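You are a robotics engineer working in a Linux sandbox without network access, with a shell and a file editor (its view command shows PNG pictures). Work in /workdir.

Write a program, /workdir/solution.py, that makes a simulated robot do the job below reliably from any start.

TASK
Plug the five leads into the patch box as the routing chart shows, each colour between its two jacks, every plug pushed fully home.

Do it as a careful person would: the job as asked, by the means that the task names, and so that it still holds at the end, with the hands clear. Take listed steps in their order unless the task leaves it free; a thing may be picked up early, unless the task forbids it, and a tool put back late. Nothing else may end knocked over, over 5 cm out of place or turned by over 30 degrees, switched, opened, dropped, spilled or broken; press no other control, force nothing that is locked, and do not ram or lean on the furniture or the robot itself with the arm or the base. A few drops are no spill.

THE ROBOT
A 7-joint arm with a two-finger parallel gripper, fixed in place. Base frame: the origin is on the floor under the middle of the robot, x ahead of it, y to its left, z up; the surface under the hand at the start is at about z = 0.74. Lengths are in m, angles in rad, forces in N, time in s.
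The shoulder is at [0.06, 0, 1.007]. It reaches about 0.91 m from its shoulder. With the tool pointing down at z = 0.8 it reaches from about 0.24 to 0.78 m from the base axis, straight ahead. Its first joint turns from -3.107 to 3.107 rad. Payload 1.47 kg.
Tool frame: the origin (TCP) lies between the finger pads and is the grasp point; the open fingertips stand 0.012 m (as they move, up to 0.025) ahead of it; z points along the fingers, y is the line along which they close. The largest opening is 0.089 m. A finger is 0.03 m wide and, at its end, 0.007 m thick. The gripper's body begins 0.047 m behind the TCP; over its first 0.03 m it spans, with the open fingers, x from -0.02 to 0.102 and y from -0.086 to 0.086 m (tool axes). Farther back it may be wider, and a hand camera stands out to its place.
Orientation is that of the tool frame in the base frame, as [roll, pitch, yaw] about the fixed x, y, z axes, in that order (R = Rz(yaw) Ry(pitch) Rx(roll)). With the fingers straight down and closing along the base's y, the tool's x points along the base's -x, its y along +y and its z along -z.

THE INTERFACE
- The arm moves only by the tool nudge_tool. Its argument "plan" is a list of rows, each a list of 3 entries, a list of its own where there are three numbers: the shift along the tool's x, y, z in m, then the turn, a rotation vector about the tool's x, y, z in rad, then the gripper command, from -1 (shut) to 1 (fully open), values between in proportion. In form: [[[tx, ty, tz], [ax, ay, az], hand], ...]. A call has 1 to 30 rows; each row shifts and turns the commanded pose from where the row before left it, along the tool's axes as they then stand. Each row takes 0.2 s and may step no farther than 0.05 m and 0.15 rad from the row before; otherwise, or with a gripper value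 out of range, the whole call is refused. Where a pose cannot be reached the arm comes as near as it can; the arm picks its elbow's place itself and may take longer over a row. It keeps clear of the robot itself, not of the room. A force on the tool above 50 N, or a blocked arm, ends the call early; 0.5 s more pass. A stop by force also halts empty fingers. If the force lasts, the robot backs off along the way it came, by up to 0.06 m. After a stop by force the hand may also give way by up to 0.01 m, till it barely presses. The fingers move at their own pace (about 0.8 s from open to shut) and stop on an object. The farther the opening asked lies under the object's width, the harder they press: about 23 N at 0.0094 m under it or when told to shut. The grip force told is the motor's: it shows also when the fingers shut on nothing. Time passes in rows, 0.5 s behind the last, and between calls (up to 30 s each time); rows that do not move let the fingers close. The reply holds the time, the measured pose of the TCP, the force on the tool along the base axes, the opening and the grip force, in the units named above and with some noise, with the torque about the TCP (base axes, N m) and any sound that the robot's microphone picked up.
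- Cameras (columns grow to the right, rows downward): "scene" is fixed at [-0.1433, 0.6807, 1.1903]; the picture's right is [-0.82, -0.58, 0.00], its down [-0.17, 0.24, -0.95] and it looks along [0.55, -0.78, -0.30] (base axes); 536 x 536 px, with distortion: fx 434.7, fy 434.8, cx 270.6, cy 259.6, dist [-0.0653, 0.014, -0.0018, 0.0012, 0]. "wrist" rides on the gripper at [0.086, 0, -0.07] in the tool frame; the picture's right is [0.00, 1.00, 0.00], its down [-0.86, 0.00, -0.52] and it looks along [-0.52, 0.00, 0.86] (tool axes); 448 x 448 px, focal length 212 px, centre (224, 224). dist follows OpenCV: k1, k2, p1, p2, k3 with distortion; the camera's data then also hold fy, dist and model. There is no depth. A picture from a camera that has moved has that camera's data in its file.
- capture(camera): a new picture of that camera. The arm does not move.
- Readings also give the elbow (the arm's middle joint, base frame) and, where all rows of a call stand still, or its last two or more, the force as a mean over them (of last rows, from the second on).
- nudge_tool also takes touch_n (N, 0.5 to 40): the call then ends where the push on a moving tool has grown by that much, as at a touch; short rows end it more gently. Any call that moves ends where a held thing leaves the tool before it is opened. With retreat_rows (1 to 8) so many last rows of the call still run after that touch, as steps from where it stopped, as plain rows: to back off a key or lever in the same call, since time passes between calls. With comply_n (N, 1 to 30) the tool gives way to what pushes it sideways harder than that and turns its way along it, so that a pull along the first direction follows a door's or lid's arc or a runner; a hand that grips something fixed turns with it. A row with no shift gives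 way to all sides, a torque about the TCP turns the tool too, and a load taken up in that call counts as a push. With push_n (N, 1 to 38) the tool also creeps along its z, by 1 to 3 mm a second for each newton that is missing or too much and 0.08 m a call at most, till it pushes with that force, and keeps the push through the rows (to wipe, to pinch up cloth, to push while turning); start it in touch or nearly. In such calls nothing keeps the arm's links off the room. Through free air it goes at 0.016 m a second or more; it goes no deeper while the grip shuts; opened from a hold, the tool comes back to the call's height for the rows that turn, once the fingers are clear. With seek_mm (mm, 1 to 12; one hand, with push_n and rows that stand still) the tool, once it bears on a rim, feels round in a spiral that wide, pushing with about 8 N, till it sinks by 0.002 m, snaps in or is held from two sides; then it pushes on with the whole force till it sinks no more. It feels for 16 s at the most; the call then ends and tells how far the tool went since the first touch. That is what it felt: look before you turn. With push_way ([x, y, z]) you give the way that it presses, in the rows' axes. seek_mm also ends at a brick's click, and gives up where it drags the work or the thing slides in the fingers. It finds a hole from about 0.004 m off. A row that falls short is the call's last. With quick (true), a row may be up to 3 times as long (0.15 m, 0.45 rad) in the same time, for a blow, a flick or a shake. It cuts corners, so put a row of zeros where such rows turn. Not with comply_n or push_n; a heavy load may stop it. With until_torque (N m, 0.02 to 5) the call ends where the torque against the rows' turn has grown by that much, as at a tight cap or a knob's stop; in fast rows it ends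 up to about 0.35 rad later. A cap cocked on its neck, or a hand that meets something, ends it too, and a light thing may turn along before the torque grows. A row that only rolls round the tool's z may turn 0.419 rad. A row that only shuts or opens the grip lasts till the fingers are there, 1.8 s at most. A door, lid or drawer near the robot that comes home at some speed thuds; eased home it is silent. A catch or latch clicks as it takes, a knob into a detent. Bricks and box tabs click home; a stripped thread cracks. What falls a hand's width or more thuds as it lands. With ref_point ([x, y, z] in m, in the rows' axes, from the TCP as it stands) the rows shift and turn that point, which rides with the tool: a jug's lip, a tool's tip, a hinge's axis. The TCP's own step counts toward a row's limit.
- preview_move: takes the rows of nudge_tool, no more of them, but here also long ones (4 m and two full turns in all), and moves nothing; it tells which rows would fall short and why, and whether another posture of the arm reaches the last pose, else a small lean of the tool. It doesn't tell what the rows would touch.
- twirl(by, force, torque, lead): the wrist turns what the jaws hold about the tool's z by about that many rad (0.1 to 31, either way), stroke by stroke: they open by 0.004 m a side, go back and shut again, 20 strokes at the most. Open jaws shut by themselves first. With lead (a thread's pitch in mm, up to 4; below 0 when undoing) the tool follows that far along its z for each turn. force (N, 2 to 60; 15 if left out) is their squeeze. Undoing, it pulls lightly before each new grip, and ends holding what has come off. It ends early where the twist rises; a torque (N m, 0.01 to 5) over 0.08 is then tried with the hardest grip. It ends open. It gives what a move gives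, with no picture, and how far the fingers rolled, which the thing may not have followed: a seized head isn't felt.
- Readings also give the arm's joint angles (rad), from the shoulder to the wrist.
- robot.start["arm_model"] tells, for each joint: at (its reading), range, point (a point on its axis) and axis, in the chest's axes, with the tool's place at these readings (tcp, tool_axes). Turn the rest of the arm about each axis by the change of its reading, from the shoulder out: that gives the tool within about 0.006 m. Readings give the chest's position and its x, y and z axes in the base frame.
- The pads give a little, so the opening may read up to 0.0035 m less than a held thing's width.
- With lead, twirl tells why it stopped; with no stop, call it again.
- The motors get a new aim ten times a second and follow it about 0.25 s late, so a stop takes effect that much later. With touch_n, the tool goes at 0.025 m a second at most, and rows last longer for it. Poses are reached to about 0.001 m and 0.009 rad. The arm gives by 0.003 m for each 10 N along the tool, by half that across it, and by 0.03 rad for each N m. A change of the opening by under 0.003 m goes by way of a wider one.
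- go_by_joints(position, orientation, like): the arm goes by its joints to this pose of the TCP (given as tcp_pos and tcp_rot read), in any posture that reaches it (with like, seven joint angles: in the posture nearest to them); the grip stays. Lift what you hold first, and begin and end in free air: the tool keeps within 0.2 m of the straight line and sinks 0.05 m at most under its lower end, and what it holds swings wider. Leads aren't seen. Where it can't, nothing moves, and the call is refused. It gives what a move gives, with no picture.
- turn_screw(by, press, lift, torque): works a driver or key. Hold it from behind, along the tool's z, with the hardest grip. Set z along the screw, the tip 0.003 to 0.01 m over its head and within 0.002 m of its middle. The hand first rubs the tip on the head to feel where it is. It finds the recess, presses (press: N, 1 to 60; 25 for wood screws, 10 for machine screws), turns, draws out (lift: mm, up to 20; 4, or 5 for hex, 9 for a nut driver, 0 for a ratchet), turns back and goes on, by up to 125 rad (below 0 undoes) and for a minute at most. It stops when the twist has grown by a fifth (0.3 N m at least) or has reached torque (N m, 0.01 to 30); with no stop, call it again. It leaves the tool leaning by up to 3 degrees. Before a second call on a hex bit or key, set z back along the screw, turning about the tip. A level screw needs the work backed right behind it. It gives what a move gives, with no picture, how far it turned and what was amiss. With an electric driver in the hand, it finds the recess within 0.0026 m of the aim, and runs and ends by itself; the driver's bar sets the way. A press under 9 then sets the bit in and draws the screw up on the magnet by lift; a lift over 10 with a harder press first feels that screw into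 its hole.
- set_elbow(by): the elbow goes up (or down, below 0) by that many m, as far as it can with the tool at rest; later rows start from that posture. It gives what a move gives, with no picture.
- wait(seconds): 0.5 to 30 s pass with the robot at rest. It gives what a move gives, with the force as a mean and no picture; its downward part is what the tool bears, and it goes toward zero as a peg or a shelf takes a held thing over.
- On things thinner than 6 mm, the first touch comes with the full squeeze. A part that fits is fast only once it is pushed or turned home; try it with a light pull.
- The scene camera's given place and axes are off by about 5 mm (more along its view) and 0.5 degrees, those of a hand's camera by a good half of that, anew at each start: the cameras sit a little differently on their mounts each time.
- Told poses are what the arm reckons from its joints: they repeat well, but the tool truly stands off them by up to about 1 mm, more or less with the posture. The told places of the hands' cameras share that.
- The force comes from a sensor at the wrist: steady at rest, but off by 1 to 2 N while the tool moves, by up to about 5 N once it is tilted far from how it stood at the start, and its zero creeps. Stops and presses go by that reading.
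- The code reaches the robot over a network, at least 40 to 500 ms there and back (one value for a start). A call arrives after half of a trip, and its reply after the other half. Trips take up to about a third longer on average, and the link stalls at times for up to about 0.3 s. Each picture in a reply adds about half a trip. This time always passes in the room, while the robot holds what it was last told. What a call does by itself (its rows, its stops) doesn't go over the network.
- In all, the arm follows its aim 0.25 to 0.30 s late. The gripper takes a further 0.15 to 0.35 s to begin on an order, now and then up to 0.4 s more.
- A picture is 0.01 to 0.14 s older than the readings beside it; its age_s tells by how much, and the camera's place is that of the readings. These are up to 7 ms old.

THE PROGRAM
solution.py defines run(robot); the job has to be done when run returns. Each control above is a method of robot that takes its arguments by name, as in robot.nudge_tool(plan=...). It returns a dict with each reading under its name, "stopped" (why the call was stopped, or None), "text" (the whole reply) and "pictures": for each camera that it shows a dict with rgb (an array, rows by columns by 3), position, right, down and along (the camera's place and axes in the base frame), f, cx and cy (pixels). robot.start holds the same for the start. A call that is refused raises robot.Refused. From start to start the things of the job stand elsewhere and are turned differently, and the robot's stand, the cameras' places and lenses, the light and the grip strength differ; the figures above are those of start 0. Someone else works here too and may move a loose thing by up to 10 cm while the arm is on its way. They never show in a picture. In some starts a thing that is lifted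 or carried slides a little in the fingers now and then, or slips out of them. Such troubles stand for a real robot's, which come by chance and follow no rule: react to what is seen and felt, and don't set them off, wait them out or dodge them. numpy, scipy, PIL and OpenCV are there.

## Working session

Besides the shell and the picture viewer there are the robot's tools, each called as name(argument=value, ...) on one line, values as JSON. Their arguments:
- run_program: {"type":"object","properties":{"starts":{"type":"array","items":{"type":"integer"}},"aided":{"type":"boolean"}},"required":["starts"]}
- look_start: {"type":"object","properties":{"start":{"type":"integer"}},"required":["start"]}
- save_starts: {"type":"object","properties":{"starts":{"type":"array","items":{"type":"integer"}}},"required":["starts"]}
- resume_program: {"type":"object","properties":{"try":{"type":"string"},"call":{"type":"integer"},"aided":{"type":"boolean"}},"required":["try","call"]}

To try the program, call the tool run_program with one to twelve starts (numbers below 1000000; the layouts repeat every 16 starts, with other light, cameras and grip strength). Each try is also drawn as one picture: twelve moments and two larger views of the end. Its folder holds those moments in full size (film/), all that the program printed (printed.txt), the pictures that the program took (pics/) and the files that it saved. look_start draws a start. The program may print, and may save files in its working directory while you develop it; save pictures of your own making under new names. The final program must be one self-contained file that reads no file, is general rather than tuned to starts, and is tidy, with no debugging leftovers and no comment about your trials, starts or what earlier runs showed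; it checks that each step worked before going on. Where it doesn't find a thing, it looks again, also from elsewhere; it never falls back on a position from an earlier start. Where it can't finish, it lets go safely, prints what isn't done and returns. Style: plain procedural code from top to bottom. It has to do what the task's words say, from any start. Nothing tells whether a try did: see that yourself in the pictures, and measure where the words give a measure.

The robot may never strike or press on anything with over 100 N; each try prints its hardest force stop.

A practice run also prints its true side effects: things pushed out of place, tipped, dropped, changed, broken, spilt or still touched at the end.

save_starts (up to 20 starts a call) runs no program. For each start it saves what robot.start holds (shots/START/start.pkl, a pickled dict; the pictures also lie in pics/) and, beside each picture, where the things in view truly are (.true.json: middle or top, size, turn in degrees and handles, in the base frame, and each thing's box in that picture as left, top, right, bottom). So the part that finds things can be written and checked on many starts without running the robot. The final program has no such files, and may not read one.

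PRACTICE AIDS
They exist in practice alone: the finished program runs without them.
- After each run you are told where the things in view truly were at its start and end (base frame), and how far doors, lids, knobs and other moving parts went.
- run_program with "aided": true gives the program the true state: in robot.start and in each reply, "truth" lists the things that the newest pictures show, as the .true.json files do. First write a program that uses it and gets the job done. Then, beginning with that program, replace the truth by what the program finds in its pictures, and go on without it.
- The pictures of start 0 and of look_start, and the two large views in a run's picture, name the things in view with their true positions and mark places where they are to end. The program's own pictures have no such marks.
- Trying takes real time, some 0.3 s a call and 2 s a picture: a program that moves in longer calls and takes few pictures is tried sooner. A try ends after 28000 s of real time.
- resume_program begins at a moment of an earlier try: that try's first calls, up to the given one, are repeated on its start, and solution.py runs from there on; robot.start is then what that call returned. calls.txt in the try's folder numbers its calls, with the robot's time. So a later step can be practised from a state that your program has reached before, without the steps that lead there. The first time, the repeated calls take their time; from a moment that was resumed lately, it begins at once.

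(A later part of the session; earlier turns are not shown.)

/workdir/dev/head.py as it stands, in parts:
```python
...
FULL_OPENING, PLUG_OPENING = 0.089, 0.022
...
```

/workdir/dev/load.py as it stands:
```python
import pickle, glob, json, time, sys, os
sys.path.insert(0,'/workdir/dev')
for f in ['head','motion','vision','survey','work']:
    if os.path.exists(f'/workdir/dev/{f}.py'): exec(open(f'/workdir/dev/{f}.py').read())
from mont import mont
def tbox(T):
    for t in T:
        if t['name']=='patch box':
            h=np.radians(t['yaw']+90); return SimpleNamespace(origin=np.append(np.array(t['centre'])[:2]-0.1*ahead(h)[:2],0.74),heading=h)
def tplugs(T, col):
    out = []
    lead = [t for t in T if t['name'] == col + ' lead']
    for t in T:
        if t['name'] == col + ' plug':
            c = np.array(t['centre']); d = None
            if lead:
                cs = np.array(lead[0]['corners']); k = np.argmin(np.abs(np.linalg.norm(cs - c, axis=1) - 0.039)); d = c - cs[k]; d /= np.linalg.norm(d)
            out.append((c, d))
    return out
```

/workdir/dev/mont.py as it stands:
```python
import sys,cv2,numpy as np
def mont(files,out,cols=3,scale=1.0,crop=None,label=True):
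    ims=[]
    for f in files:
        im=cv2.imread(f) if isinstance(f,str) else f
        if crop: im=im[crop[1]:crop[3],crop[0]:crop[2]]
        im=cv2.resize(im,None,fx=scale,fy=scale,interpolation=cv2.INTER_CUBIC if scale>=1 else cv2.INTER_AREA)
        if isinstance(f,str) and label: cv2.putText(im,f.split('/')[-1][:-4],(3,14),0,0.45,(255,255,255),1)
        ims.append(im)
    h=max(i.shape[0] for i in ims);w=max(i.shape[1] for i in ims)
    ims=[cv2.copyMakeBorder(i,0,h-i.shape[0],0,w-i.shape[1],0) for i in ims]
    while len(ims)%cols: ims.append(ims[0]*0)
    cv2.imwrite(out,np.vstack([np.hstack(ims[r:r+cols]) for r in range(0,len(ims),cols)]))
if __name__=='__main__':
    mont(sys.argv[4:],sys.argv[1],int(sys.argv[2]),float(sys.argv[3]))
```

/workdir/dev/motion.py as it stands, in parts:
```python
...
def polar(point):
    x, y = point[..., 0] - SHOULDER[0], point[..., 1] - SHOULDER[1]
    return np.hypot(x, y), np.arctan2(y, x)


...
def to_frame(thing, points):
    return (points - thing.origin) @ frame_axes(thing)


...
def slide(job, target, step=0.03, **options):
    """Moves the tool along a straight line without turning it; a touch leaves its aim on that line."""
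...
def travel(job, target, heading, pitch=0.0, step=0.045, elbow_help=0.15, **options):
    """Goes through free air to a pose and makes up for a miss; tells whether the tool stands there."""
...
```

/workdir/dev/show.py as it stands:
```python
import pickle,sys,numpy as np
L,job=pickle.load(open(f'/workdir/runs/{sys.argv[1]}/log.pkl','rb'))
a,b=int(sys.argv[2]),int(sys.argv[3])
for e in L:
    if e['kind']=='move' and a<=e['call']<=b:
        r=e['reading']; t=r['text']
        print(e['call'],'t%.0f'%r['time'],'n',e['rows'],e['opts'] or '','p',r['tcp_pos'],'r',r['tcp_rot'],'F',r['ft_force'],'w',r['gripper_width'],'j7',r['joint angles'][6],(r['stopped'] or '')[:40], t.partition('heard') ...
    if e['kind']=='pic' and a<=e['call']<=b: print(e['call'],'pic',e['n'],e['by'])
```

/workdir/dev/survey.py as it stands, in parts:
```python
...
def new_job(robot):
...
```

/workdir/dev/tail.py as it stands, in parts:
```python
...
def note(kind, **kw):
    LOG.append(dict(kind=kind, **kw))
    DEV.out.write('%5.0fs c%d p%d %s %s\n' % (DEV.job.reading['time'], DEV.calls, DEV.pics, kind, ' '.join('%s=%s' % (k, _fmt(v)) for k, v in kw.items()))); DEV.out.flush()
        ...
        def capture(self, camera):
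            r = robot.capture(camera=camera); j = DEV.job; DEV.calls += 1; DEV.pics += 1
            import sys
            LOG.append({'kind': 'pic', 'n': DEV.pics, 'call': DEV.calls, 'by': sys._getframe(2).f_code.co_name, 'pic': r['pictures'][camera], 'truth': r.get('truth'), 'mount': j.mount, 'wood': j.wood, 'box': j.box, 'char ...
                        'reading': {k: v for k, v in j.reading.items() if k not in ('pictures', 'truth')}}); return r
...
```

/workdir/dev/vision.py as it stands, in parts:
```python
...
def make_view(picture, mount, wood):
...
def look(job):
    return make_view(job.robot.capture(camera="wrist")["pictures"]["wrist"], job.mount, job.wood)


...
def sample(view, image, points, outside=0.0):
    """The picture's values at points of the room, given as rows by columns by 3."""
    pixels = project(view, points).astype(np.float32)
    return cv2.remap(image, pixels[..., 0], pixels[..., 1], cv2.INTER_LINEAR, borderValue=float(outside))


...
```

View /workdir/v/p.png

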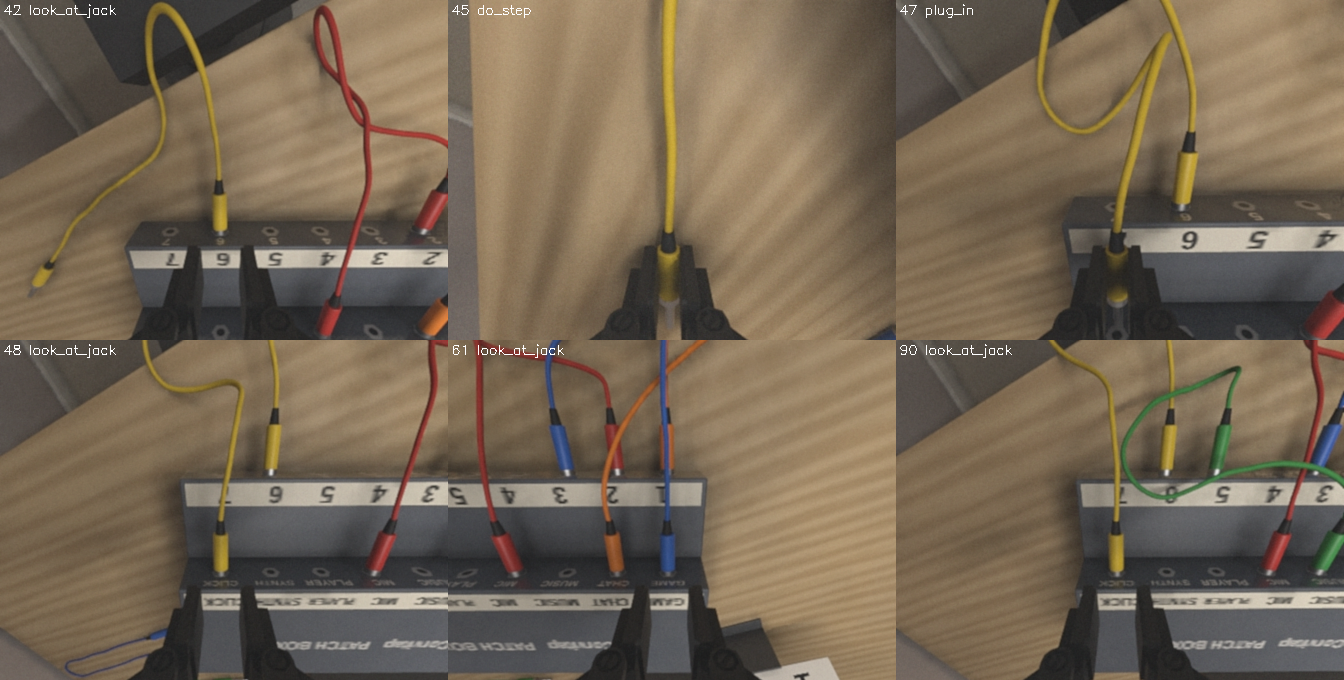

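View /workdir/runs/014_start264/film/11_1046s.png

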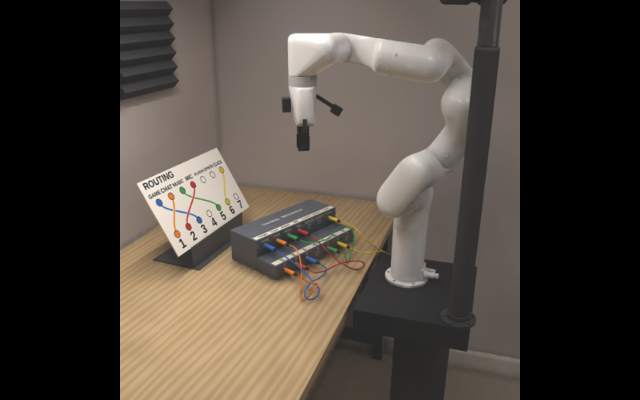

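```bash
cd /workdir; cat > dev/near.py <<'E'
exec(open('/workdir/dev/load.py').read())
for pat in sys.argv[1:]:
  for run in sorted(glob.glob('/workdir/runs/'+pat+'*')):
    if not os.path.exists(run+'/log.pkl'): continue
    L,job=pickle.load(open(run+'/log.pkl','rb')); last={}
    for e in L:
        if e['kind']=='pic' and e['truth']:
            for t in e['truth']:
                if t['name'].endswith('lead'): last[t['name'][:-5]]=np.array(t['corners'])
    if job.box is None: continue
    out=[]
    for c,P in last.items():
        k=np.argmin(np.hypot(P[:,0],P[:,1])); out.append((np.hypot(*P[k,:2]),c,np.round(P[k],3).tolist()))
    out.sort()
    s=int(run.split('start')[1])
    print(run[-12:],'L%d'%(s%16),'box',np.round(job.box.origin[:2],3),'%.0f'%np.degrees(job.box.heading),'base in box',np.round(to_frame(job.box,np.array([0,0,0.74]))[:2],3),'edge %.3f'%job.desk[:,0].min() if len(job.desk) else '',' '.join('%s %.3f'%(c,d) for d,c,p in out[:3]),out[0][2])
print(np.round(last['yellow'],3))
E
python3 dev/near.py 011 012 013 014; python3 - <<'E'
import pickle
L,job=pickle.load(open('/workdir/runs/014_start264/log.pkl','rb'))
e=[e for e in L if e['kind']=='pic'][-1]
for t in e['truth']:
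    if t['name'] in('yellow lead',): print(t)
E
```

```text
011_start224 L0 box [0.4   0.079] -3 base in box [-0.395 -0.101] edge 0.190 green 0.274 red 0.289 orange 0.302 [0.274, 0.009, 0.744]
011_start226 L2 box [0.438 0.027] 7 base in box [-0.438  0.029] edge 0.230 blue 0.252 red 0.269 orange 0.272 [0.252, -0.014, 0.749]
011_start229 L5 box [0.389 0.035] 12 base in box [-0.388  0.044] edge 0.230 orange 0.238 blue 0.262 red 0.283 [0.218, 0.095, 0.747]
011_start232 L8 box [ 0.34 -0.02] -23 base in box [-0.32  -0.116] edge 0.180 yellow 0.170 red 0.194 green 0.227 [0.146, -0.087, 0.776]
013_start241 L1 box [0.487 0.141] 8 base in box [-0.502 -0.073] edge 0.280 red 0.347 green 0.378 orange 0.380 [0.333, 0.096, 0.743]
013_start243 L3 box [0.374 0.156] -7 base in box [-0.351 -0.203] edge 0.180 yellow 0.189 green 0.308 orange 0.324 [0.188, 0.015, 0.751]
013_start244 L4 box [0.397 0.184] -1 base in box [-0.393 -0.192] edge 0.180 yellow 0.286 red 0.288 green 0.317 [0.285, -0.025, 0.746]
013_start246 L6 box [0.419 0.123] 5 base in box [-0.428 -0.085] edge 0.230 red 0.281 orange 0.304 green 0.331 [0.27, 0.078, 0.756]
013_start247 L7 box [0.346 0.057] 9 base in box [-0.351 -0.001] edge 0.180 red 0.182 orange 0.201 green 0.212 [0.18, 0.025, 0.749]
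013_start249 L9 box [0.369 0.225] -27 base in box [-0.225 -0.369] edge 0.180 yellow 0.169 orange 0.321 green 0.345 [0.158, 0.061, 0.753]
013_start250 L10 box [0.486 0.117] 4 base in box [-0.493 -0.082] edge 0.280 red 0.334 orange 0.370 green 0.386 [0.319, 0.099, 0.745]
013_start251 L11 box [0.433 0.117] -1 base in box [-0.43  -0.129] edge 0.280 yellow 0.276 red 0.302 orange 0.325 [0.273, -0.041, 0.74]
014_start256 L0 box [0.4   0.079] -3 base in box [-0.395 -0.101] edge 0.180 green 0.275 orange 0.299 red 0.318 [0.275, 0.013, 0.745]
014_start258 L2 box [0.44  0.026] 7 base in box [-0.439  0.029] edge 0.230 green 0.296 red 0.300 blue 0.309 [0.289, 0.065, 0.755]
014_start261 L5 box [0.392 0.038] 12 base in box [-0.391  0.044] edge 0.230 orange 0.337 red 0.428 yellow 0.532 [0.277, -0.192, 0.746]
014_start264 L8 box [ 0.341 -0.018] -23 base in box [-0.32  -0.117] edge 0.180 yellow 0.172 red 0.187 green 0.270 [0.149, -0.085, 0.77]
014_start265 L9 box [0.361 0.127] -13 base in box [-0.323 -0.205] edge 0.180 yellow 0.162 red 0.257 green 0.284 [0.162, -0.001, 0.751]
014_start267 L11 box [0.435 0.116] -1 base in box [-0.431 -0.128] edge 0.280 yellow 0.277 red 0.309 green 0.315 [0.275, 0.034, 0.746]
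014_start268 L12 box [0.41  0.159] 12 base in box [-0.434 -0.07 ] edge 0.230 yellow 0.271 green 0.278 red 0.286 [0.27, 0.027, 0.749]
014_start269 L13 box [0.335 0.031] 0 base in box [-0.335 -0.031] edge 0.180 red 0.194 yellow 0.240 blue 0.259 [0.194, 0.008, 0.742]
014_start270 L14 box [0.435 0.163] 5 base in box [-0.447 -0.123] edge 0.280 yellow 0.276 red 0.304 blue 0.339 [0.275, 0.023, 0.791]
014_start271 L15 box [0.389 0.095] 13 base in box [-0.4   -0.006] edge 0.180 yellow 0.274 green 0.274 red 0.281 [0.259, -0.089, 0.753]
[[ 0.259 -0.089  0.753]
 [ 0.293 -0.141  0.743]
 [ 0.45  -0.038  0.818]
 [ 0.361 -0.009  0.766]]
{'name': 'yellow lead', 'centre': [0.201, -0.123, 0.769], 'corners': [[0.142, -0.152, 0.73], [0.313, -0.164, 0.818], [0.258, -0.088, 0.766], [0.149, -0.085, 0.77]], 'top_z': 0.82}
```

```bash
cd /workdir; cat > dev/res.py <<'E'


def restore(robot, run, call):
    L, old = pickle.load(open('/workdir/runs/%s/log.pkl' % run, 'rb'))
    job = new_job(robot)
    e = [e for e in L if e['kind'] == 'pic' and e['call'] <= call + 1][-1]
    for k in ('mount', 'wood', 'box', 'chart', 'table'): setattr(job, k, e[k])
    job.filled = set(e['filled']); job.routing, job.desk, job.wall, job.felt, job.lost = old.routing, old.desk, old.wall, True, False
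    job.opening = PLUG_OPENING
    return job
E
cat > dev/x1.py <<'E'
def _run(robot):
    job = restore(robot, '014_start264', 406)
    robot.capture(camera='scene')
    for x, y, h, turn, pitch in [(0.3, -0.05, 0.3, 1.57, 0), (0.27, -0.15, 0.25, 1.57, 0), (0.27, -0.2, 0.3, 0.3, -0.4), (0.25, -0.2, 0.2, 2.6, 0.3), (0.3, 0.05, 0.25, 4.7, 0)]:
        p = np.array([x, y, job.table + h])
        note('go', ok=travel(job, p, polar(p)[1] + turn, pitch))
        look(job)
E
cat > dev/mkx.sh <<'E'
#!/bin/bash
cd /workdir; cat dev/head.py dev/motion.py dev/vision.py dev/survey.py dev/work.py dev/tail.py dev/res.py dev/$1.py > solution.py; python3 -m py_compile solution.py && echo built
E
chmod +x dev/mkx.sh; dev/mkx.sh x1
```

```text
built
```

resume_program(try="014_start264", call=406, aided=true)

```text
start 264: the program ran to its end; ended at 1071 s after 13 calls; force stops 0; side effects: pb yellow lead is still touched; picture: runs/015_start264/film.png
truly, at the start (base frame, m): blue lead middle [0.496, -0.472, 0.742]; blue plug middle [0.472, -0.33, 0.746], turned -7.0 degrees; blue plug middle [0.512, -0.329, 0.746], turned -4.0 degrees; orange lead middle [0.221, -0.48, 0.742]; orange plug middle [0.216, -0.337, 0.746], turned 179.0 degrees; orange plug middle [0.255, -0.341, 0.746], turned -151.0 degrees; green lead middle [0.621, -0.435, 0.742]; green plug middle [0.643, -0.293, 0.746], turned -24.0 degrees; green plug middle [0.682, -0.305, 0.746], turned 172.0 degrees; red lead middle [0.34, -0.498, 0.742]; red plug middle [0.317, -0.356, 0.746], turned -5.0 degrees; red plug middle [0.357, -0.358, 0.746], turned -174.0 degrees; yellow lead middle [0.418, -0.463, 0.742]; yellow plug middle [0.398, -0.321, 0.746], turned -175.0 degrees; yellow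 plug middle [0.438, -0.321, 0.746], turned -80.0 degrees
truly, at the end (base frame, m): blue lead middle [0.316, 0.136, 0.772]; blue plug middle [0.351, 0.029, 0.766], turned -110.0 degrees; blue plug middle [0.462, 0.086, 0.818], turned -115.0 degrees; orange lead middle [0.322, 0.156, 0.776]; orange plug middle [0.443, 0.042, 0.818], turned 66.0 degrees; orange plug middle [0.388, 0.117, 0.766], turned -114.0 degrees; green lead middle [0.293, -0.064, 0.792]; green plug middle [0.313, -0.059, 0.766], turned 67.0 degrees; green plug middle [0.424, -0.003, 0.818], turned 67.0 degrees; red lead middle [0.271, 0.021, 0.772]; red plug middle [0.369, 0.073, 0.766], turned 83.0 degrees; red plug middle [0.405, -0.047, 0.818], turned 71.0 degrees; yellow lead middle [0.201, -0.123, 0.769]; yellow plug middle [0.294, -0.104, 0.766], turned -132.0 degrees; yellow plug middle [0.348, -0.179, 0.818], turned -112.0 degrees; patch box middle [0.434, -0.059, 0.792], turned -113.0 degrees
```

```bash
cd /workdir; cat runs/015_start264/out.txt; ls runs/015_start264/pics; python3 - <<'E'
import sys; sys.path.insert(0,'dev')
import cv2,glob,numpy as np
from mont import mont
ims=[cv2.resize(cv2.imread(f),(448,448)) for f in sorted(glob.glob('runs/015_start264/pics/*.png'))][-6:]
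ims=[np.clip(i*(190/np.percentile(i,97)),0,255).astype(np.uint8) for i in ims]
mont(ims,'/workdir/v/p.png',3,1.0)
E
```

```text
 1050s c3 p1 go ok=True
 1052s c5 p2 go ok=True
 1058s c8 p3 go ok=True
 1064s c10 p4 go ok=True
 1070s c12 p5 go ok=True
458_wrist.json
458_wrist.png
459_scene.json
459_scene.png
462_wrist.json
462_wrist.png
464_wrist.json
464_wrist.png
467_wrist.json
467_wrist.png
469_wrist.json
469_wrist.png
471_wrist.json
471_wrist.png
```

View /workdir/v/p.png

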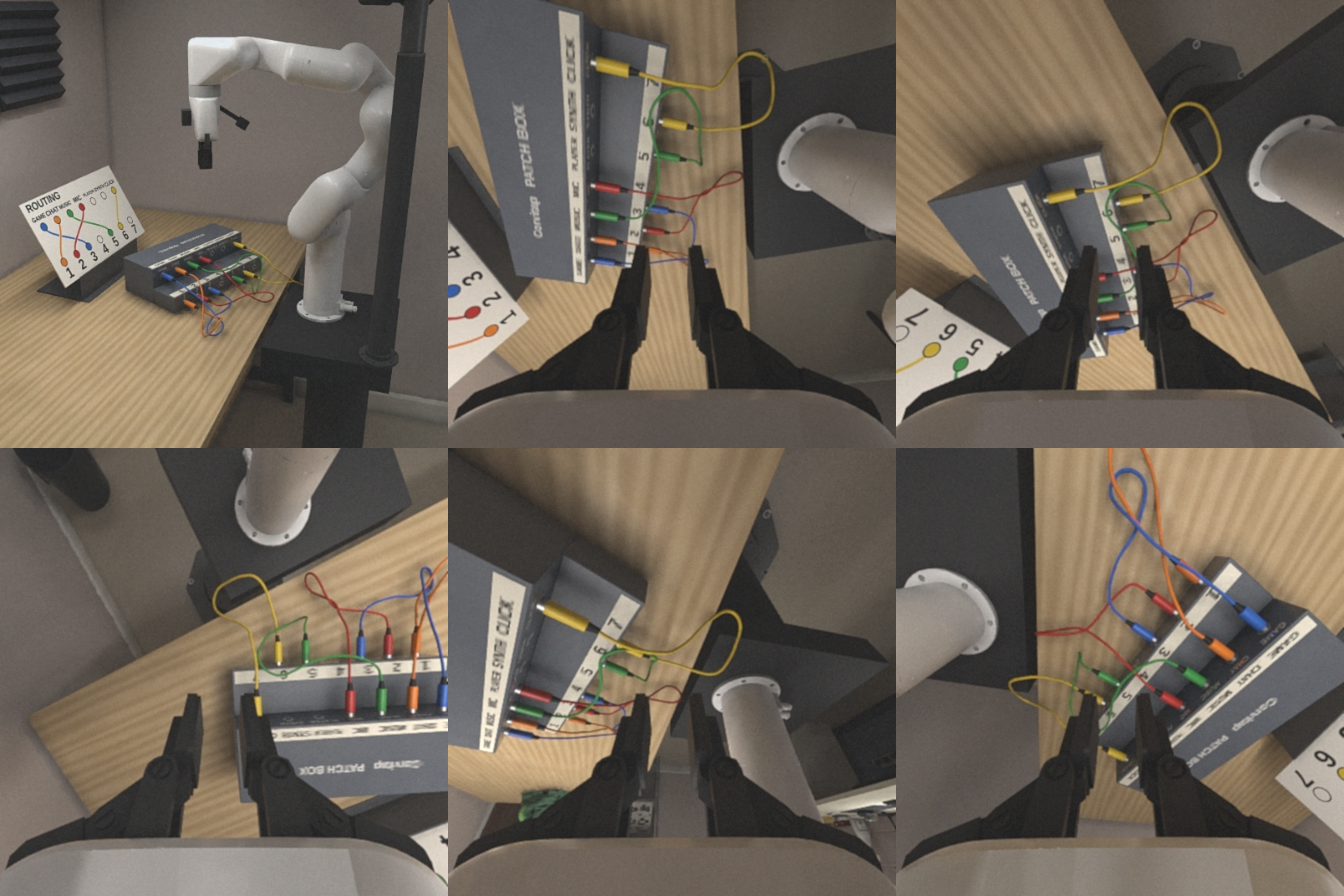

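```bash
cd /workdir; cat > dev/t5.py <<'E'
exec(open('/workdir/dev/load.py').read())
L,job=pickle.load(open('/workdir/runs/015_start264/log.pkl','rb'))
V=[make_view(e['pic'],e['mount'],e['wood']) for e in L if e['kind']=='pic' and e['pic']['rgb'].shape[0]==448]
# space carving of yellow
x,y,z=np.mgrid[0.05:0.3:0.002,-0.25:0.0:0.002,0.68:0.83:0.002]
P=np.stack([x,y,z],-1).reshape(len(x),-1,3)
S=np.min([sample(v,cv2.dilate(v.tints['yellow'],np.ones((2,2))),P) for v in V],axis=0)
pts=P[S>0.25]
pts=pts[pts[:,0]<0.2]
print(len(pts), pts.min(0), pts.max(0))
for p in pts[np.argsort(np.arctan2(pts[:,1]+0.12,-(pts[:,0]-0.2)))][::max(1,len(pts)//30)]: print(np.round(p,3))
ims=[]
for h in (0.74,0.725,0.71,0.68,0.64):
    xs,ys=np.mgrid[0.25:-0.15:-0.001,0.2:-0.25:-0.001]
    G=np.dstack([xs,ys,np.full_like(xs,h)])
    im=np.dstack([np.exp(sample(V[i],V[i].light,G,3)) for i in (0,2,4)])
    im=np.clip(im*2.5,0,255).astype(np.uint8); cv2.putText(im,str(h),(5,15),0,.5,(255,255,255)); ims.append(im)
mont(ims,'/workdir/v/p.png',3,1.0)
E
python3 dev/t5.py
```

```text
2495 [ 0.122 -0.162  0.702] [ 0.198 -0.068  0.786]
[ 0.198 -0.148  0.762]
[ 0.19  -0.152  0.75 ]
[ 0.184 -0.152  0.75 ]
[ 0.172 -0.16   0.734]
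[ 0.17  -0.154  0.74 ]
[ 0.158 -0.158  0.736]
[ 0.152 -0.154  0.736]
[ 0.142 -0.152  0.728]
[ 0.134 -0.146  0.728]
[ 0.13  -0.138  0.732]
[ 0.132 -0.132  0.732]
[ 0.124 -0.13   0.716]
[ 0.13  -0.126  0.736]
[ 0.132 -0.122  0.734]
[ 0.128 -0.118  0.73 ]
[ 0.138 -0.116  0.752]
[ 0.138 -0.112  0.76 ]
[ 0.136 -0.108  0.756]
[ 0.14  -0.104  0.76 ]
[ 0.142 -0.1    0.766]
[ 0.146 -0.096  0.768]
[ 0.144 -0.09   0.772]
[ 0.15  -0.088  0.77 ]
[ 0.154 -0.084  0.774]
[ 0.154 -0.076  0.772]
[ 0.166 -0.078  0.778]
[ 0.174 -0.078  0.774]
[ 0.178 -0.074  0.77 ]
[ 0.184 -0.074  0.776]
[ 0.19  -0.072  0.768]
[ 0.198 -0.07   0.764]
```

View /workdir/v/p.png

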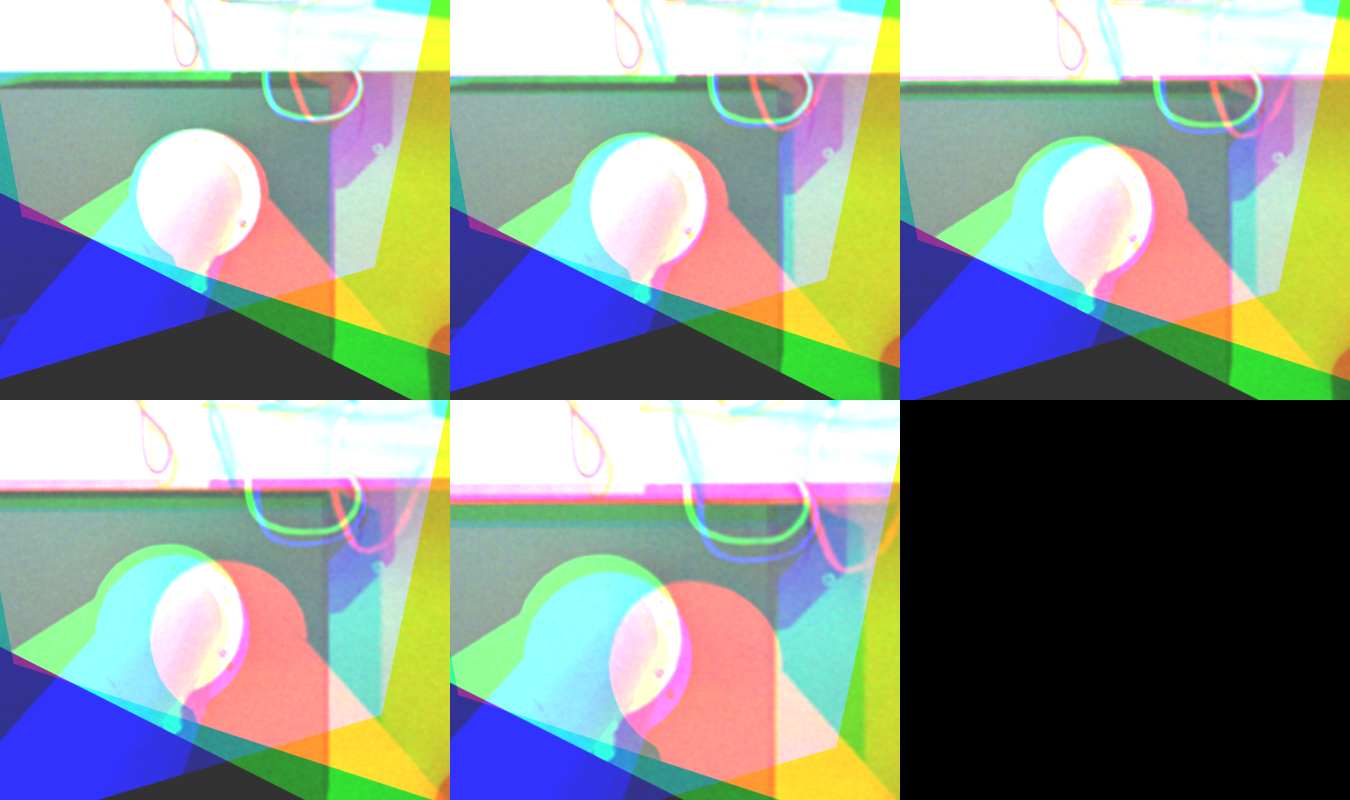

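```bash
cd /workdir; python3 - <<'E'
import pickle,glob,numpy as np,os
for run in sorted(glob.glob('runs/01[1-4]*')):
    if not os.path.exists(run+'/log.pkl'): continue
    L,job=pickle.load(open(run+'/log.pkl','rb'))
    M=[e for e in L if e['kind']=='move']
    for i,e in enumerate(M):
        r=e['reading']
        if 'out of reach' in r['text']:
            p=r['tcp_pos']; print(run[-12:],e['call'],p,'rad %.3f'%np.hypot(p[0]-.06,p[1]),r['tcp_rot'],r['joint angles'],r['elbow'],r['text'].partition('as the arm can')[2][:100].replace('\n',' '))
print()
# smallest radii reached low down without trouble
rows=[]
for run in sorted(glob.glob('runs/01[1-4]*')):
    if not os.path.exists(run+'/log.pkl'): continue
    L,job=pickle.load(open(run+'/log.pkl','rb'))
    for e in L:
        if e['kind']=='move':
            r=e['reading']; p=r['tcp_pos']
            if p[2]<0.8 and 'out of reach' not in r['text']: rows.append((round(np.hypot(p[0]-.06,p[1]),3),run[-12:],e['call'],p,r['tcp_rot'][2],r['joint angles'],r['elbow']))
rows.sort()
seen=set()
for r in rows:
    k=(r[1],r[2]//12)
    if k in seen: continue
    seen.add(k); print(r)
    if len(seen)>16: break
E
python3 dev/show.py 014_start261 1 9; cat runs/014_start261/calls.txt | head -12
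```

```text
014_start261 6 [0.3093, -0.0009, 0.8408] rad 0.249 [-3.14, 0.0, -2.845] [-1.127, -1.335, 1.175, 2.859, 1.127, 1.45, 1.979] [-0.016, 0.274, 1.0951] : row 4 (row 4: the arm would meet the robot's body; short by 0.02 m and 0.0 rad) joints allow a tur
014_start264 304 [0.2624, -0.0367, 0.7943] rad 0.206 [-3.14, -0.003, 2.736] [-3.058, 0.667, 2.716, 3.142, -0.426, 0.672, -2.653] [-0.081, -0.0339, 1.2671] : row 17 (row 17: the arm would meet the robot's body; short by 0.003 m and 0.0 rad) joints allow a 
014_start269 174 [0.2683, -0.0655, 0.8538] rad 0.218 [-3.141, -0.002, 3.136] [-1.187, -1.234, 0.962, 2.957, 0.918, 1.346, 2.115] [0.0, 0.2631, 1.1321] : row 5 (row 5: the arm would meet the robot's body; short by 0.004 m and 0.0 rad) joints allow a tu
014_start269 176 [0.2683, -0.0655, 0.8539] rad 0.218 [-3.141, -0.002, 3.136] [-1.187, -1.234, 0.962, 2.957, 0.918, 1.346, 2.115] [0.0, 0.2631, 1.1321] : row 1 (row 1: the arm would meet the robot's body; short by 0.005 m and 0.0 rad) joints allow a tu
014_start269 178 [0.2683, -0.0655, 0.8539] rad 0.218 [-3.141, -0.002, 3.136] [-1.187, -1.234, 0.962, 2.957, 0.918, 1.346, 2.115] [0.0, 0.2631, 1.1321] : row 1 (row 1: the arm would meet the robot's body; short by 0.005 m and 0.0 rad) joints allow a tu
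014_start269 180 [0.2683, -0.0655, 0.8539] rad 0.218 [-3.141, -0.002, 3.136] [-1.187, -1.234, 0.962, 2.957, 0.918, 1.346, 2.115] [0.0, 0.2631, 1.1321] : row 1 (row 1: the arm would meet the robot's body; short by 0.005 m and 0.0 rad) joints allow a tu

(np.float64(0.198), '011_start232', 150, [0.2404, -0.0812, 0.7959], 2.74, [0.377, -1.196, -1.185, 3.086, -1.164, 1.218, -2.419], [-0.1689, -0.1429, 1.133])
(np.float64(0.2), '014_start264', 178, [0.2425, -0.0807, 0.7917], 2.735, [0.183, -0.876, -0.944, 3.121, -0.93, 0.887, -2.573], [-0.1342, -0.0791, 1.2179])
(np.float64(0.204), '013_start247', 126, [0.2479, -0.0785, 0.7858], 1.88, [0.201, -0.768, -0.916, 3.108, -0.888, 0.796, -1.716], [-0.109, -0.077, 1.24])
(np.float64(0.204), '014_start264', 343, [0.2612, -0.0364, 0.7908], 2.739, [0.428, -0.82, -0.927, 3.105, -0.901, 0.843, -2.349], [-0.0979, -0.118, 1.2299])
(np.float64(0.206), '014_start264', 305, [0.2626, -0.0367, 0.7945], 2.736, [-3.056, 0.667, 2.716, 3.142, -0.428, 0.672, -2.651], [-0.081, -0.0339, 1.2671])
(np.float64(0.209), '014_start269', 345, [0.2686, -0.0177, 0.7867], -3.14, [0.372, -0.66, -0.714, 3.117, -0.693, 0.675, -2.796], [-0.066, -0.0859, 1.263])
(np.float64(0.212), '013_start243', 31, [0.263, -0.0615, 0.7865], -1.59, [-0.283, -0.559, -0.014, 3.145, -0.021, 0.553, 1.312], [-0.0469, 0.0299, 1.2828])
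(np.float64(0.212), '013_start249', 445, [0.245, 0.1034, 0.7857], 1.74, [0.571, -0.553, -0.103, 3.143, -0.098, 0.552, -1.173], [-0.0289, -0.064, 1.2841])
(np.float64(0.212), '013_start249', 456, [0.2456, 0.1031, 0.7854], 1.742, [0.576, -0.548, -0.113, 3.142, -0.112, 0.55, -1.168], [-0.0281, -0.0639, 1.284])
(np.float64(0.218), '014_start265', 197, [0.2726, 0.0486, 0.7925], 2.918, [0.981, -0.841, -1.061, 3.046, -0.986, 0.892, -2.049], [-0.014, -0.1931, 1.221])
(np.float64(0.22), '013_start249', 102, [0.27, -0.0667, 0.786], -1.534, [-0.314, -0.504, 0.012, 3.114, 0.009, 0.534, 1.223], [-0.0309, 0.03, 1.2889])
(np.float64(0.22), '014_start269', 218, [0.2705, -0.0643, 0.7917], -3.142, [-0.298, -0.539, -0.003, 3.112, 0.009, 0.571, 2.833], [-0.0409, 0.0313, 1.2849])
(np.float64(0.221), '013_start244', 90, [0.2785, -0.0327, 0.7857], -1.871, [0.045, -0.515, -0.3, 3.11, -0.278, 0.543, 1.894], [-0.04, -0.0201, 1.2868])
(np.float64(0.221), '014_start269', 281, [0.2672, 0.0782, 0.7917], -3.14, [0.569, -0.546, -0.311, 3.103, -0.291, 0.583, -2.597], [-0.0241, -0.073, 1.283])
(np.float64(0.223), '013_start249', 46, [0.2772, 0.0504, 0.7908], 2.92, [0.641, -0.579, -0.602, 3.084, -0.56, 0.623, -2.334], [-0.0218, -0.098, 1.2761])
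(np.float64(0.225), '014_start264', 181, [0.2653, -0.091, 0.7852], 2.733, [0.319, -0.7, -1.021, 3.037, -0.925, 0.759, -2.543], [-0.0851, -0.0948, 1.249])
(np.float64(0.227), '013_start247', 293, [0.2868, -0.0017, 0.7913], -2.982, [-0.147, -0.504, 0.199, 3.087, 0.19, 0.559, 2.85], [-0.0338, 0.0239, 1.2881])
1 t2 n 5  p [0.3599, -0.0595, 1.2202] r [-3.138, 0.152, -3.037] F [-0.1, 0.1, 0.0] w 0.0889 j7 2.199  
2 pic 1 locate_box
3 t4 n 6  p [0.4199, -0.0402, 1.1696] r [3.138, 0.546, -2.955] F [-0.2, -0.2, 0.0] w 0.0889 j7 2.075  
4 pic 2 locate_chart
5 t7 n 9  p [0.3094, -0.0002, 0.9001] r [-3.138, 0.002, -2.845] F [-0.1, -0.1, 0.7] w 0.0216 j7 1.995  
6 t9 n 6  p [0.3093, -0.0009, 0.8408] r [-3.14, 0.0, -2.845] F [0.1, 0.4, 0.5] w 0.0216 j7 1.979  
7 t16 n 30 {'touch_n': 4} p [0.3099, -0.0009, 0.8375] r [-3.14, 0.0, -2.845] F [0.2, 0.2, 0.2] w 0.0216 j7 2.014  
8 t22 n 30 {'touch_n': 4} p [0.3099, -0.0009, 0.8375] r [-3.14, 0.0, -2.845] F [0.6, 0.1, 0.1] w 0.0216 j7 2.014  
9 t27 n 20 {'touch_n': 4} p [0.3099, -0.0009, 0.8375] r [-3.14, 0.0, -2.845] F [0.5, -0.3, 0.2] w 0.0216 j7 2.014  
1 1.6 s nudge_tool
2 1.8 s capture
3 4.5 s nudge_tool
4 4.7 s capture
5 7.3 s nudge_tool
6 8.8 s nudge_tool
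7 15.5 s nudge_tool
8 22.2 s nudge_tool
9 26.9 s nudge_tool
10 29.4 s nudge_tool
11 29.6 s capture
```

```bash
cd /workdir; python3 - <<'E'
import pickle,glob
L,job=pickle.load(open('runs/014_start261/log.pkl','rb'))
for e in L:
    if e['kind']=='move' and e['call'] in (6,7): print(e['reading']['text'],'\n')
for run in sorted(glob.glob('runs/01[34]*')):
    L,job=pickle.load(open(run+'/log.pkl','rb'))
    print(run[-8:],[e for e in L if e['kind']=='move'][0]['reading']['joint angles'])
E
cat > dev/x1.py <<'E'
def _run(robot):
    job = new_job(robot); job.opening = PLUG_OPENING
    for by in (0.3, 0.3):
        r = robot.set_elbow(by=by); print(r['text'])
        job.reading = r
    print(slide(job, np.array([0.31, 0, 0.79])), job.reading['text'])
    r = robot.set_elbow(by=0.3); print(r['text'])
E
dev/mkx.sh x1
```

```text
time: 8.8
tcp_pos: [0.3093, -0.0009, 0.8408]
tcp_rot: [-3.14, 0.0, -2.845]
ft_force: [0.1, 0.4, 0.5]
torque: [-0.06, 0.01, 0.01]
gripper_width: 0.0216
finger_force: 0.0
joint angles: [-1.127, -1.335, 1.175, 2.859, 1.127, 1.45, 1.979]
elbow: [-0.016, 0.274, 1.0951]
out of reach, approached as far as the arm can: row 4 (row 4: the arm would meet the robot's body; short by 0.02 m and 0.0 rad)
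joints allow a turn about the tool's z of: [0.175, -0.524]
chest position: [0.0001, 0.0002, 1.0071]
chest axes: [[1.0, 0.0, 0.0], [0.0, 1.0, 0.0], [0.0, 0.0, 1.0]] 

time: 15.5
tcp_pos: [0.3099, -0.0009, 0.8375]
tcp_rot: [-3.14, 0.0, -2.845]
ft_force: [0.2, 0.2, 0.2]
torque: [-0.03, 0.04, 0.0]
gripper_width: 0.0216
finger_force: 0.0
joint angles: [-1.086, -1.237, 1.162, 2.869, 1.093, 1.354, 2.014]
elbow: [-0.0231, 0.2609, 1.122]
joints allow a turn about the tool's z of: [0.0, 0.0]
chest position: [0.0001, 0.0002, 1.0071]
chest axes: [[1.0, 0.0, 0.0], [0.0, 1.0, 0.0], [0.0, 0.0, 1.0]] 

start241 [0.309, -0.56, -0.274, 1.986, -0.138, 1.597, 0.871]
start243 [-0.529, -0.571, 0.162, 1.841, 0.159, 1.73, 2.686]
start244 [-0.686, -0.593, 0.246, 1.845, 0.222, 1.74, 2.623]
start246 [-0.717, -0.593, 0.262, 1.838, 0.232, 1.751, 2.604]
start247 [0.19, -0.562, -0.185, 1.943, -0.091, 1.658, 0.827]
start249 [-0.696, -0.592, 0.251, 1.841, 0.223, 1.747, 2.616]
start250 [-0.749, -0.602, 0.279, 1.843, 0.243, 1.749, 2.592]
start251 [-0.522, -0.572, 0.157, 1.845, 0.155, 1.728, 2.693]
start256 [-0.468, -0.571, 0.127, 1.847, 0.138, 1.723, 2.714]
start258 [-0.497, -0.572, 0.145, 1.847, 0.145, 1.723, 2.7]
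start261 [-1.504, -0.824, 0.552, 1.799, 0.583, 1.955, 2.199]
start264 [-0.668, -0.588, 0.236, 1.841, 0.213, 1.744, 2.625]
start265 [-0.492, -0.569, 0.143, 1.843, 0.143, 1.728, 2.704]
start267 [-0.682, -0.588, 0.246, 1.838, 0.216, 1.747, 2.62]
start268 [-1.377, -0.77, 0.527, 1.81, 0.52, 1.902, 2.276]
start269 [-0.499, -0.571, 0.147, 1.845, 0.148, 1.726, 2.702]
start270 [-0.77, -0.599, 0.291, 1.834, 0.25, 1.758, 2.587]
start271 [-0.946, -0.639, 0.374, 1.834, 0.325, 1.784, 2.498]
built
```

resume_program(try="014_start261", call=6, aided=true)

```text
start 261: the program ran to its end; ended at 13 s after 4 calls; force stops 0; side effects: none; picture: runs/016_start261/film.png
truly, at the start (base frame, m): blue lead middle [0.531, -0.371, 0.742]; blue plug middle [0.519, -0.228, 0.746], turned -13.0 degrees; blue plug middle [0.559, -0.23, 0.746], turned -12.0 degrees; orange lead middle [0.301, -0.294, 0.742]; orange plug middle [0.275, -0.153, 0.746], turned -173.0 degrees; orange plug middle [0.315, -0.151, 0.746], turned -143.0 degrees; green lead middle [0.762, -0.339, 0.742]; green plug middle [0.709, -0.206, 0.746], turned 7.0 degrees; green plug middle [0.747, -0.197, 0.746], turned -157.0 degrees; red lead middle [0.369, -0.346, 0.742]; red plug middle [0.356, -0.203, 0.746], turned -10.0 degrees; red plug middle [0.396, -0.205, 0.746], turned -154.0 degrees; yellow lead middle [0.461, -0.405, 0.743]; yellow plug middle [0.441, -0.265, 0.746], turned 174.0 degrees; yellow plug middle [0.481, -0.271, 0.746], turned 178.0 degrees; patch box middle [0.488, 0.055, 0.792], turned -79.0 degrees
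truly, at the end (base frame, m): blue lead middle [0.531, -0.371, 0.742]; blue plug middle [0.519, -0.228, 0.746], turned -13.0 degrees; blue plug middle [0.559, -0.23, 0.746], turned -12.0 degrees; orange lead middle [0.301, -0.294, 0.742]; orange plug middle [0.275, -0.153, 0.746], turned -173.0 degrees; orange plug middle [0.315, -0.151, 0.746], turned -143.0 degrees; green lead middle [0.762, -0.339, 0.742]; green plug middle [0.709, -0.206, 0.746], turned 7.0 degrees; green plug middle [0.747, -0.197, 0.746], turned -157.0 degrees; red lead middle [0.369, -0.346, 0.742]; red plug middle [0.356, -0.203, 0.746], turned -10.0 degrees; red plug middle [0.396, -0.205, 0.746], turned -154.0 degrees; yellow lead middle [0.461, -0.405, 0.743]; yellow plug middle [0.441, -0.265, 0.746], turned 174.0 degrees; yellow plug middle [0.481, -0.271, 0.746], turned 178.0 degrees; patch box middle [0.488, 0.055, 0.792], turned -79.0 degrees
time: 9.8
tcp_pos: [0.3094, -0.0007, 0.8407]
tcp_rot: [-3.141, 0.0, -2.845]
ft_force: [0.2, 0.0, 0.1]
torque: [0.0, 0.04, 0.0]
gripper_width: 0.0216
finger_force: 0.1
joint angles: [-1.101, -1.279, 1.161, 2.862, 1.1, 1.398, 2.0]
elbow: [-0.0209, 0.2668, 1.1109]
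out of reach, approached as far as the arm can: row 1
chest position: [0.0001, 0.0002, 1.0071]
chest axes: [[1.0, 0.0, 0.0], [0.0, 1.0, 0.0], [0.0, 0.0, 1.0]]
time: 10.8
tcp_pos: [0.3095, -0.0008, 0.8407]
tcp_rot: [-3.14, 0.0, -2.845]
ft_force: [0.2, -0.1, 0.2]
torque: [0.01, 0.03, 0.0]
gripper_width: 0.0216
finger_force: 0.1
joint angles: [-1.103, -1.281, 1.161, 2.862, 1.1, 1.398, 2.002]
elbow: [-0.0209, 0.2668, 1.1109]
out of reach, approached as far as the arm can: row 1
chest position: [0.0001, 0.0002, 1.0071]
chest axes: [[1.0, 0.0, 0.0], [0.0, 1.0, 0.0], [0.0, 0.0, 1.0]]
False time: 11.7
tcp_pos: [0.3095, -0.0008, 0.8386]
tcp_rot: [-3.14, 0.0, -2.845]
ft_force: [0.0, 0.0, 0.1]
torque: [0.0, 0.01, 0.0]
gripper_width: 0.0216
finger_force: 0.0
joint angles: [-1.103, -1.278, 1.168, 2.866, 1.108, 1.393, 2.0]
elbow: [-0.0209, 0.2668, 1.1109]
out of reach, approached as far as the arm can: row 1 (row 1: the arm would meet the robot's body; short by 0.023 m and 0.0 rad)
joints allow a turn about the tool's z of: [0.0, -0.175]
chest position: [0.0001, 0.0002, 1.0071]
chest axes: [[1.0, 0.0, 0.0], [0.0, 1.0, 0.0], [0.0, 0.0, 1.0]]
time: 12.7
tcp_pos: [0.3095, -0.0009, 0.8386]
tcp_rot: [-3.14, 0.0, -2.845]
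ft_force: [-0.1, -0.2, 0.1]
torque: [0.04, 0.0, 0.0]
gripper_width: 0.0216
finger_force: 0.0
joint angles: [-1.103, -1.278, 1.168, 2.866, 1.107, 1.393, 2.0]
elbow: [-0.0209, 0.2668, 1.1109]
out of reach, approached as far as the arm can: row 1
chest position: [0.0001, 0.0002, 1.0071]
chest axes: [[1.0, 0.0, 0.0], [0.0, 1.0, 0.0], [0.0, 0.0, 1.0]]
```

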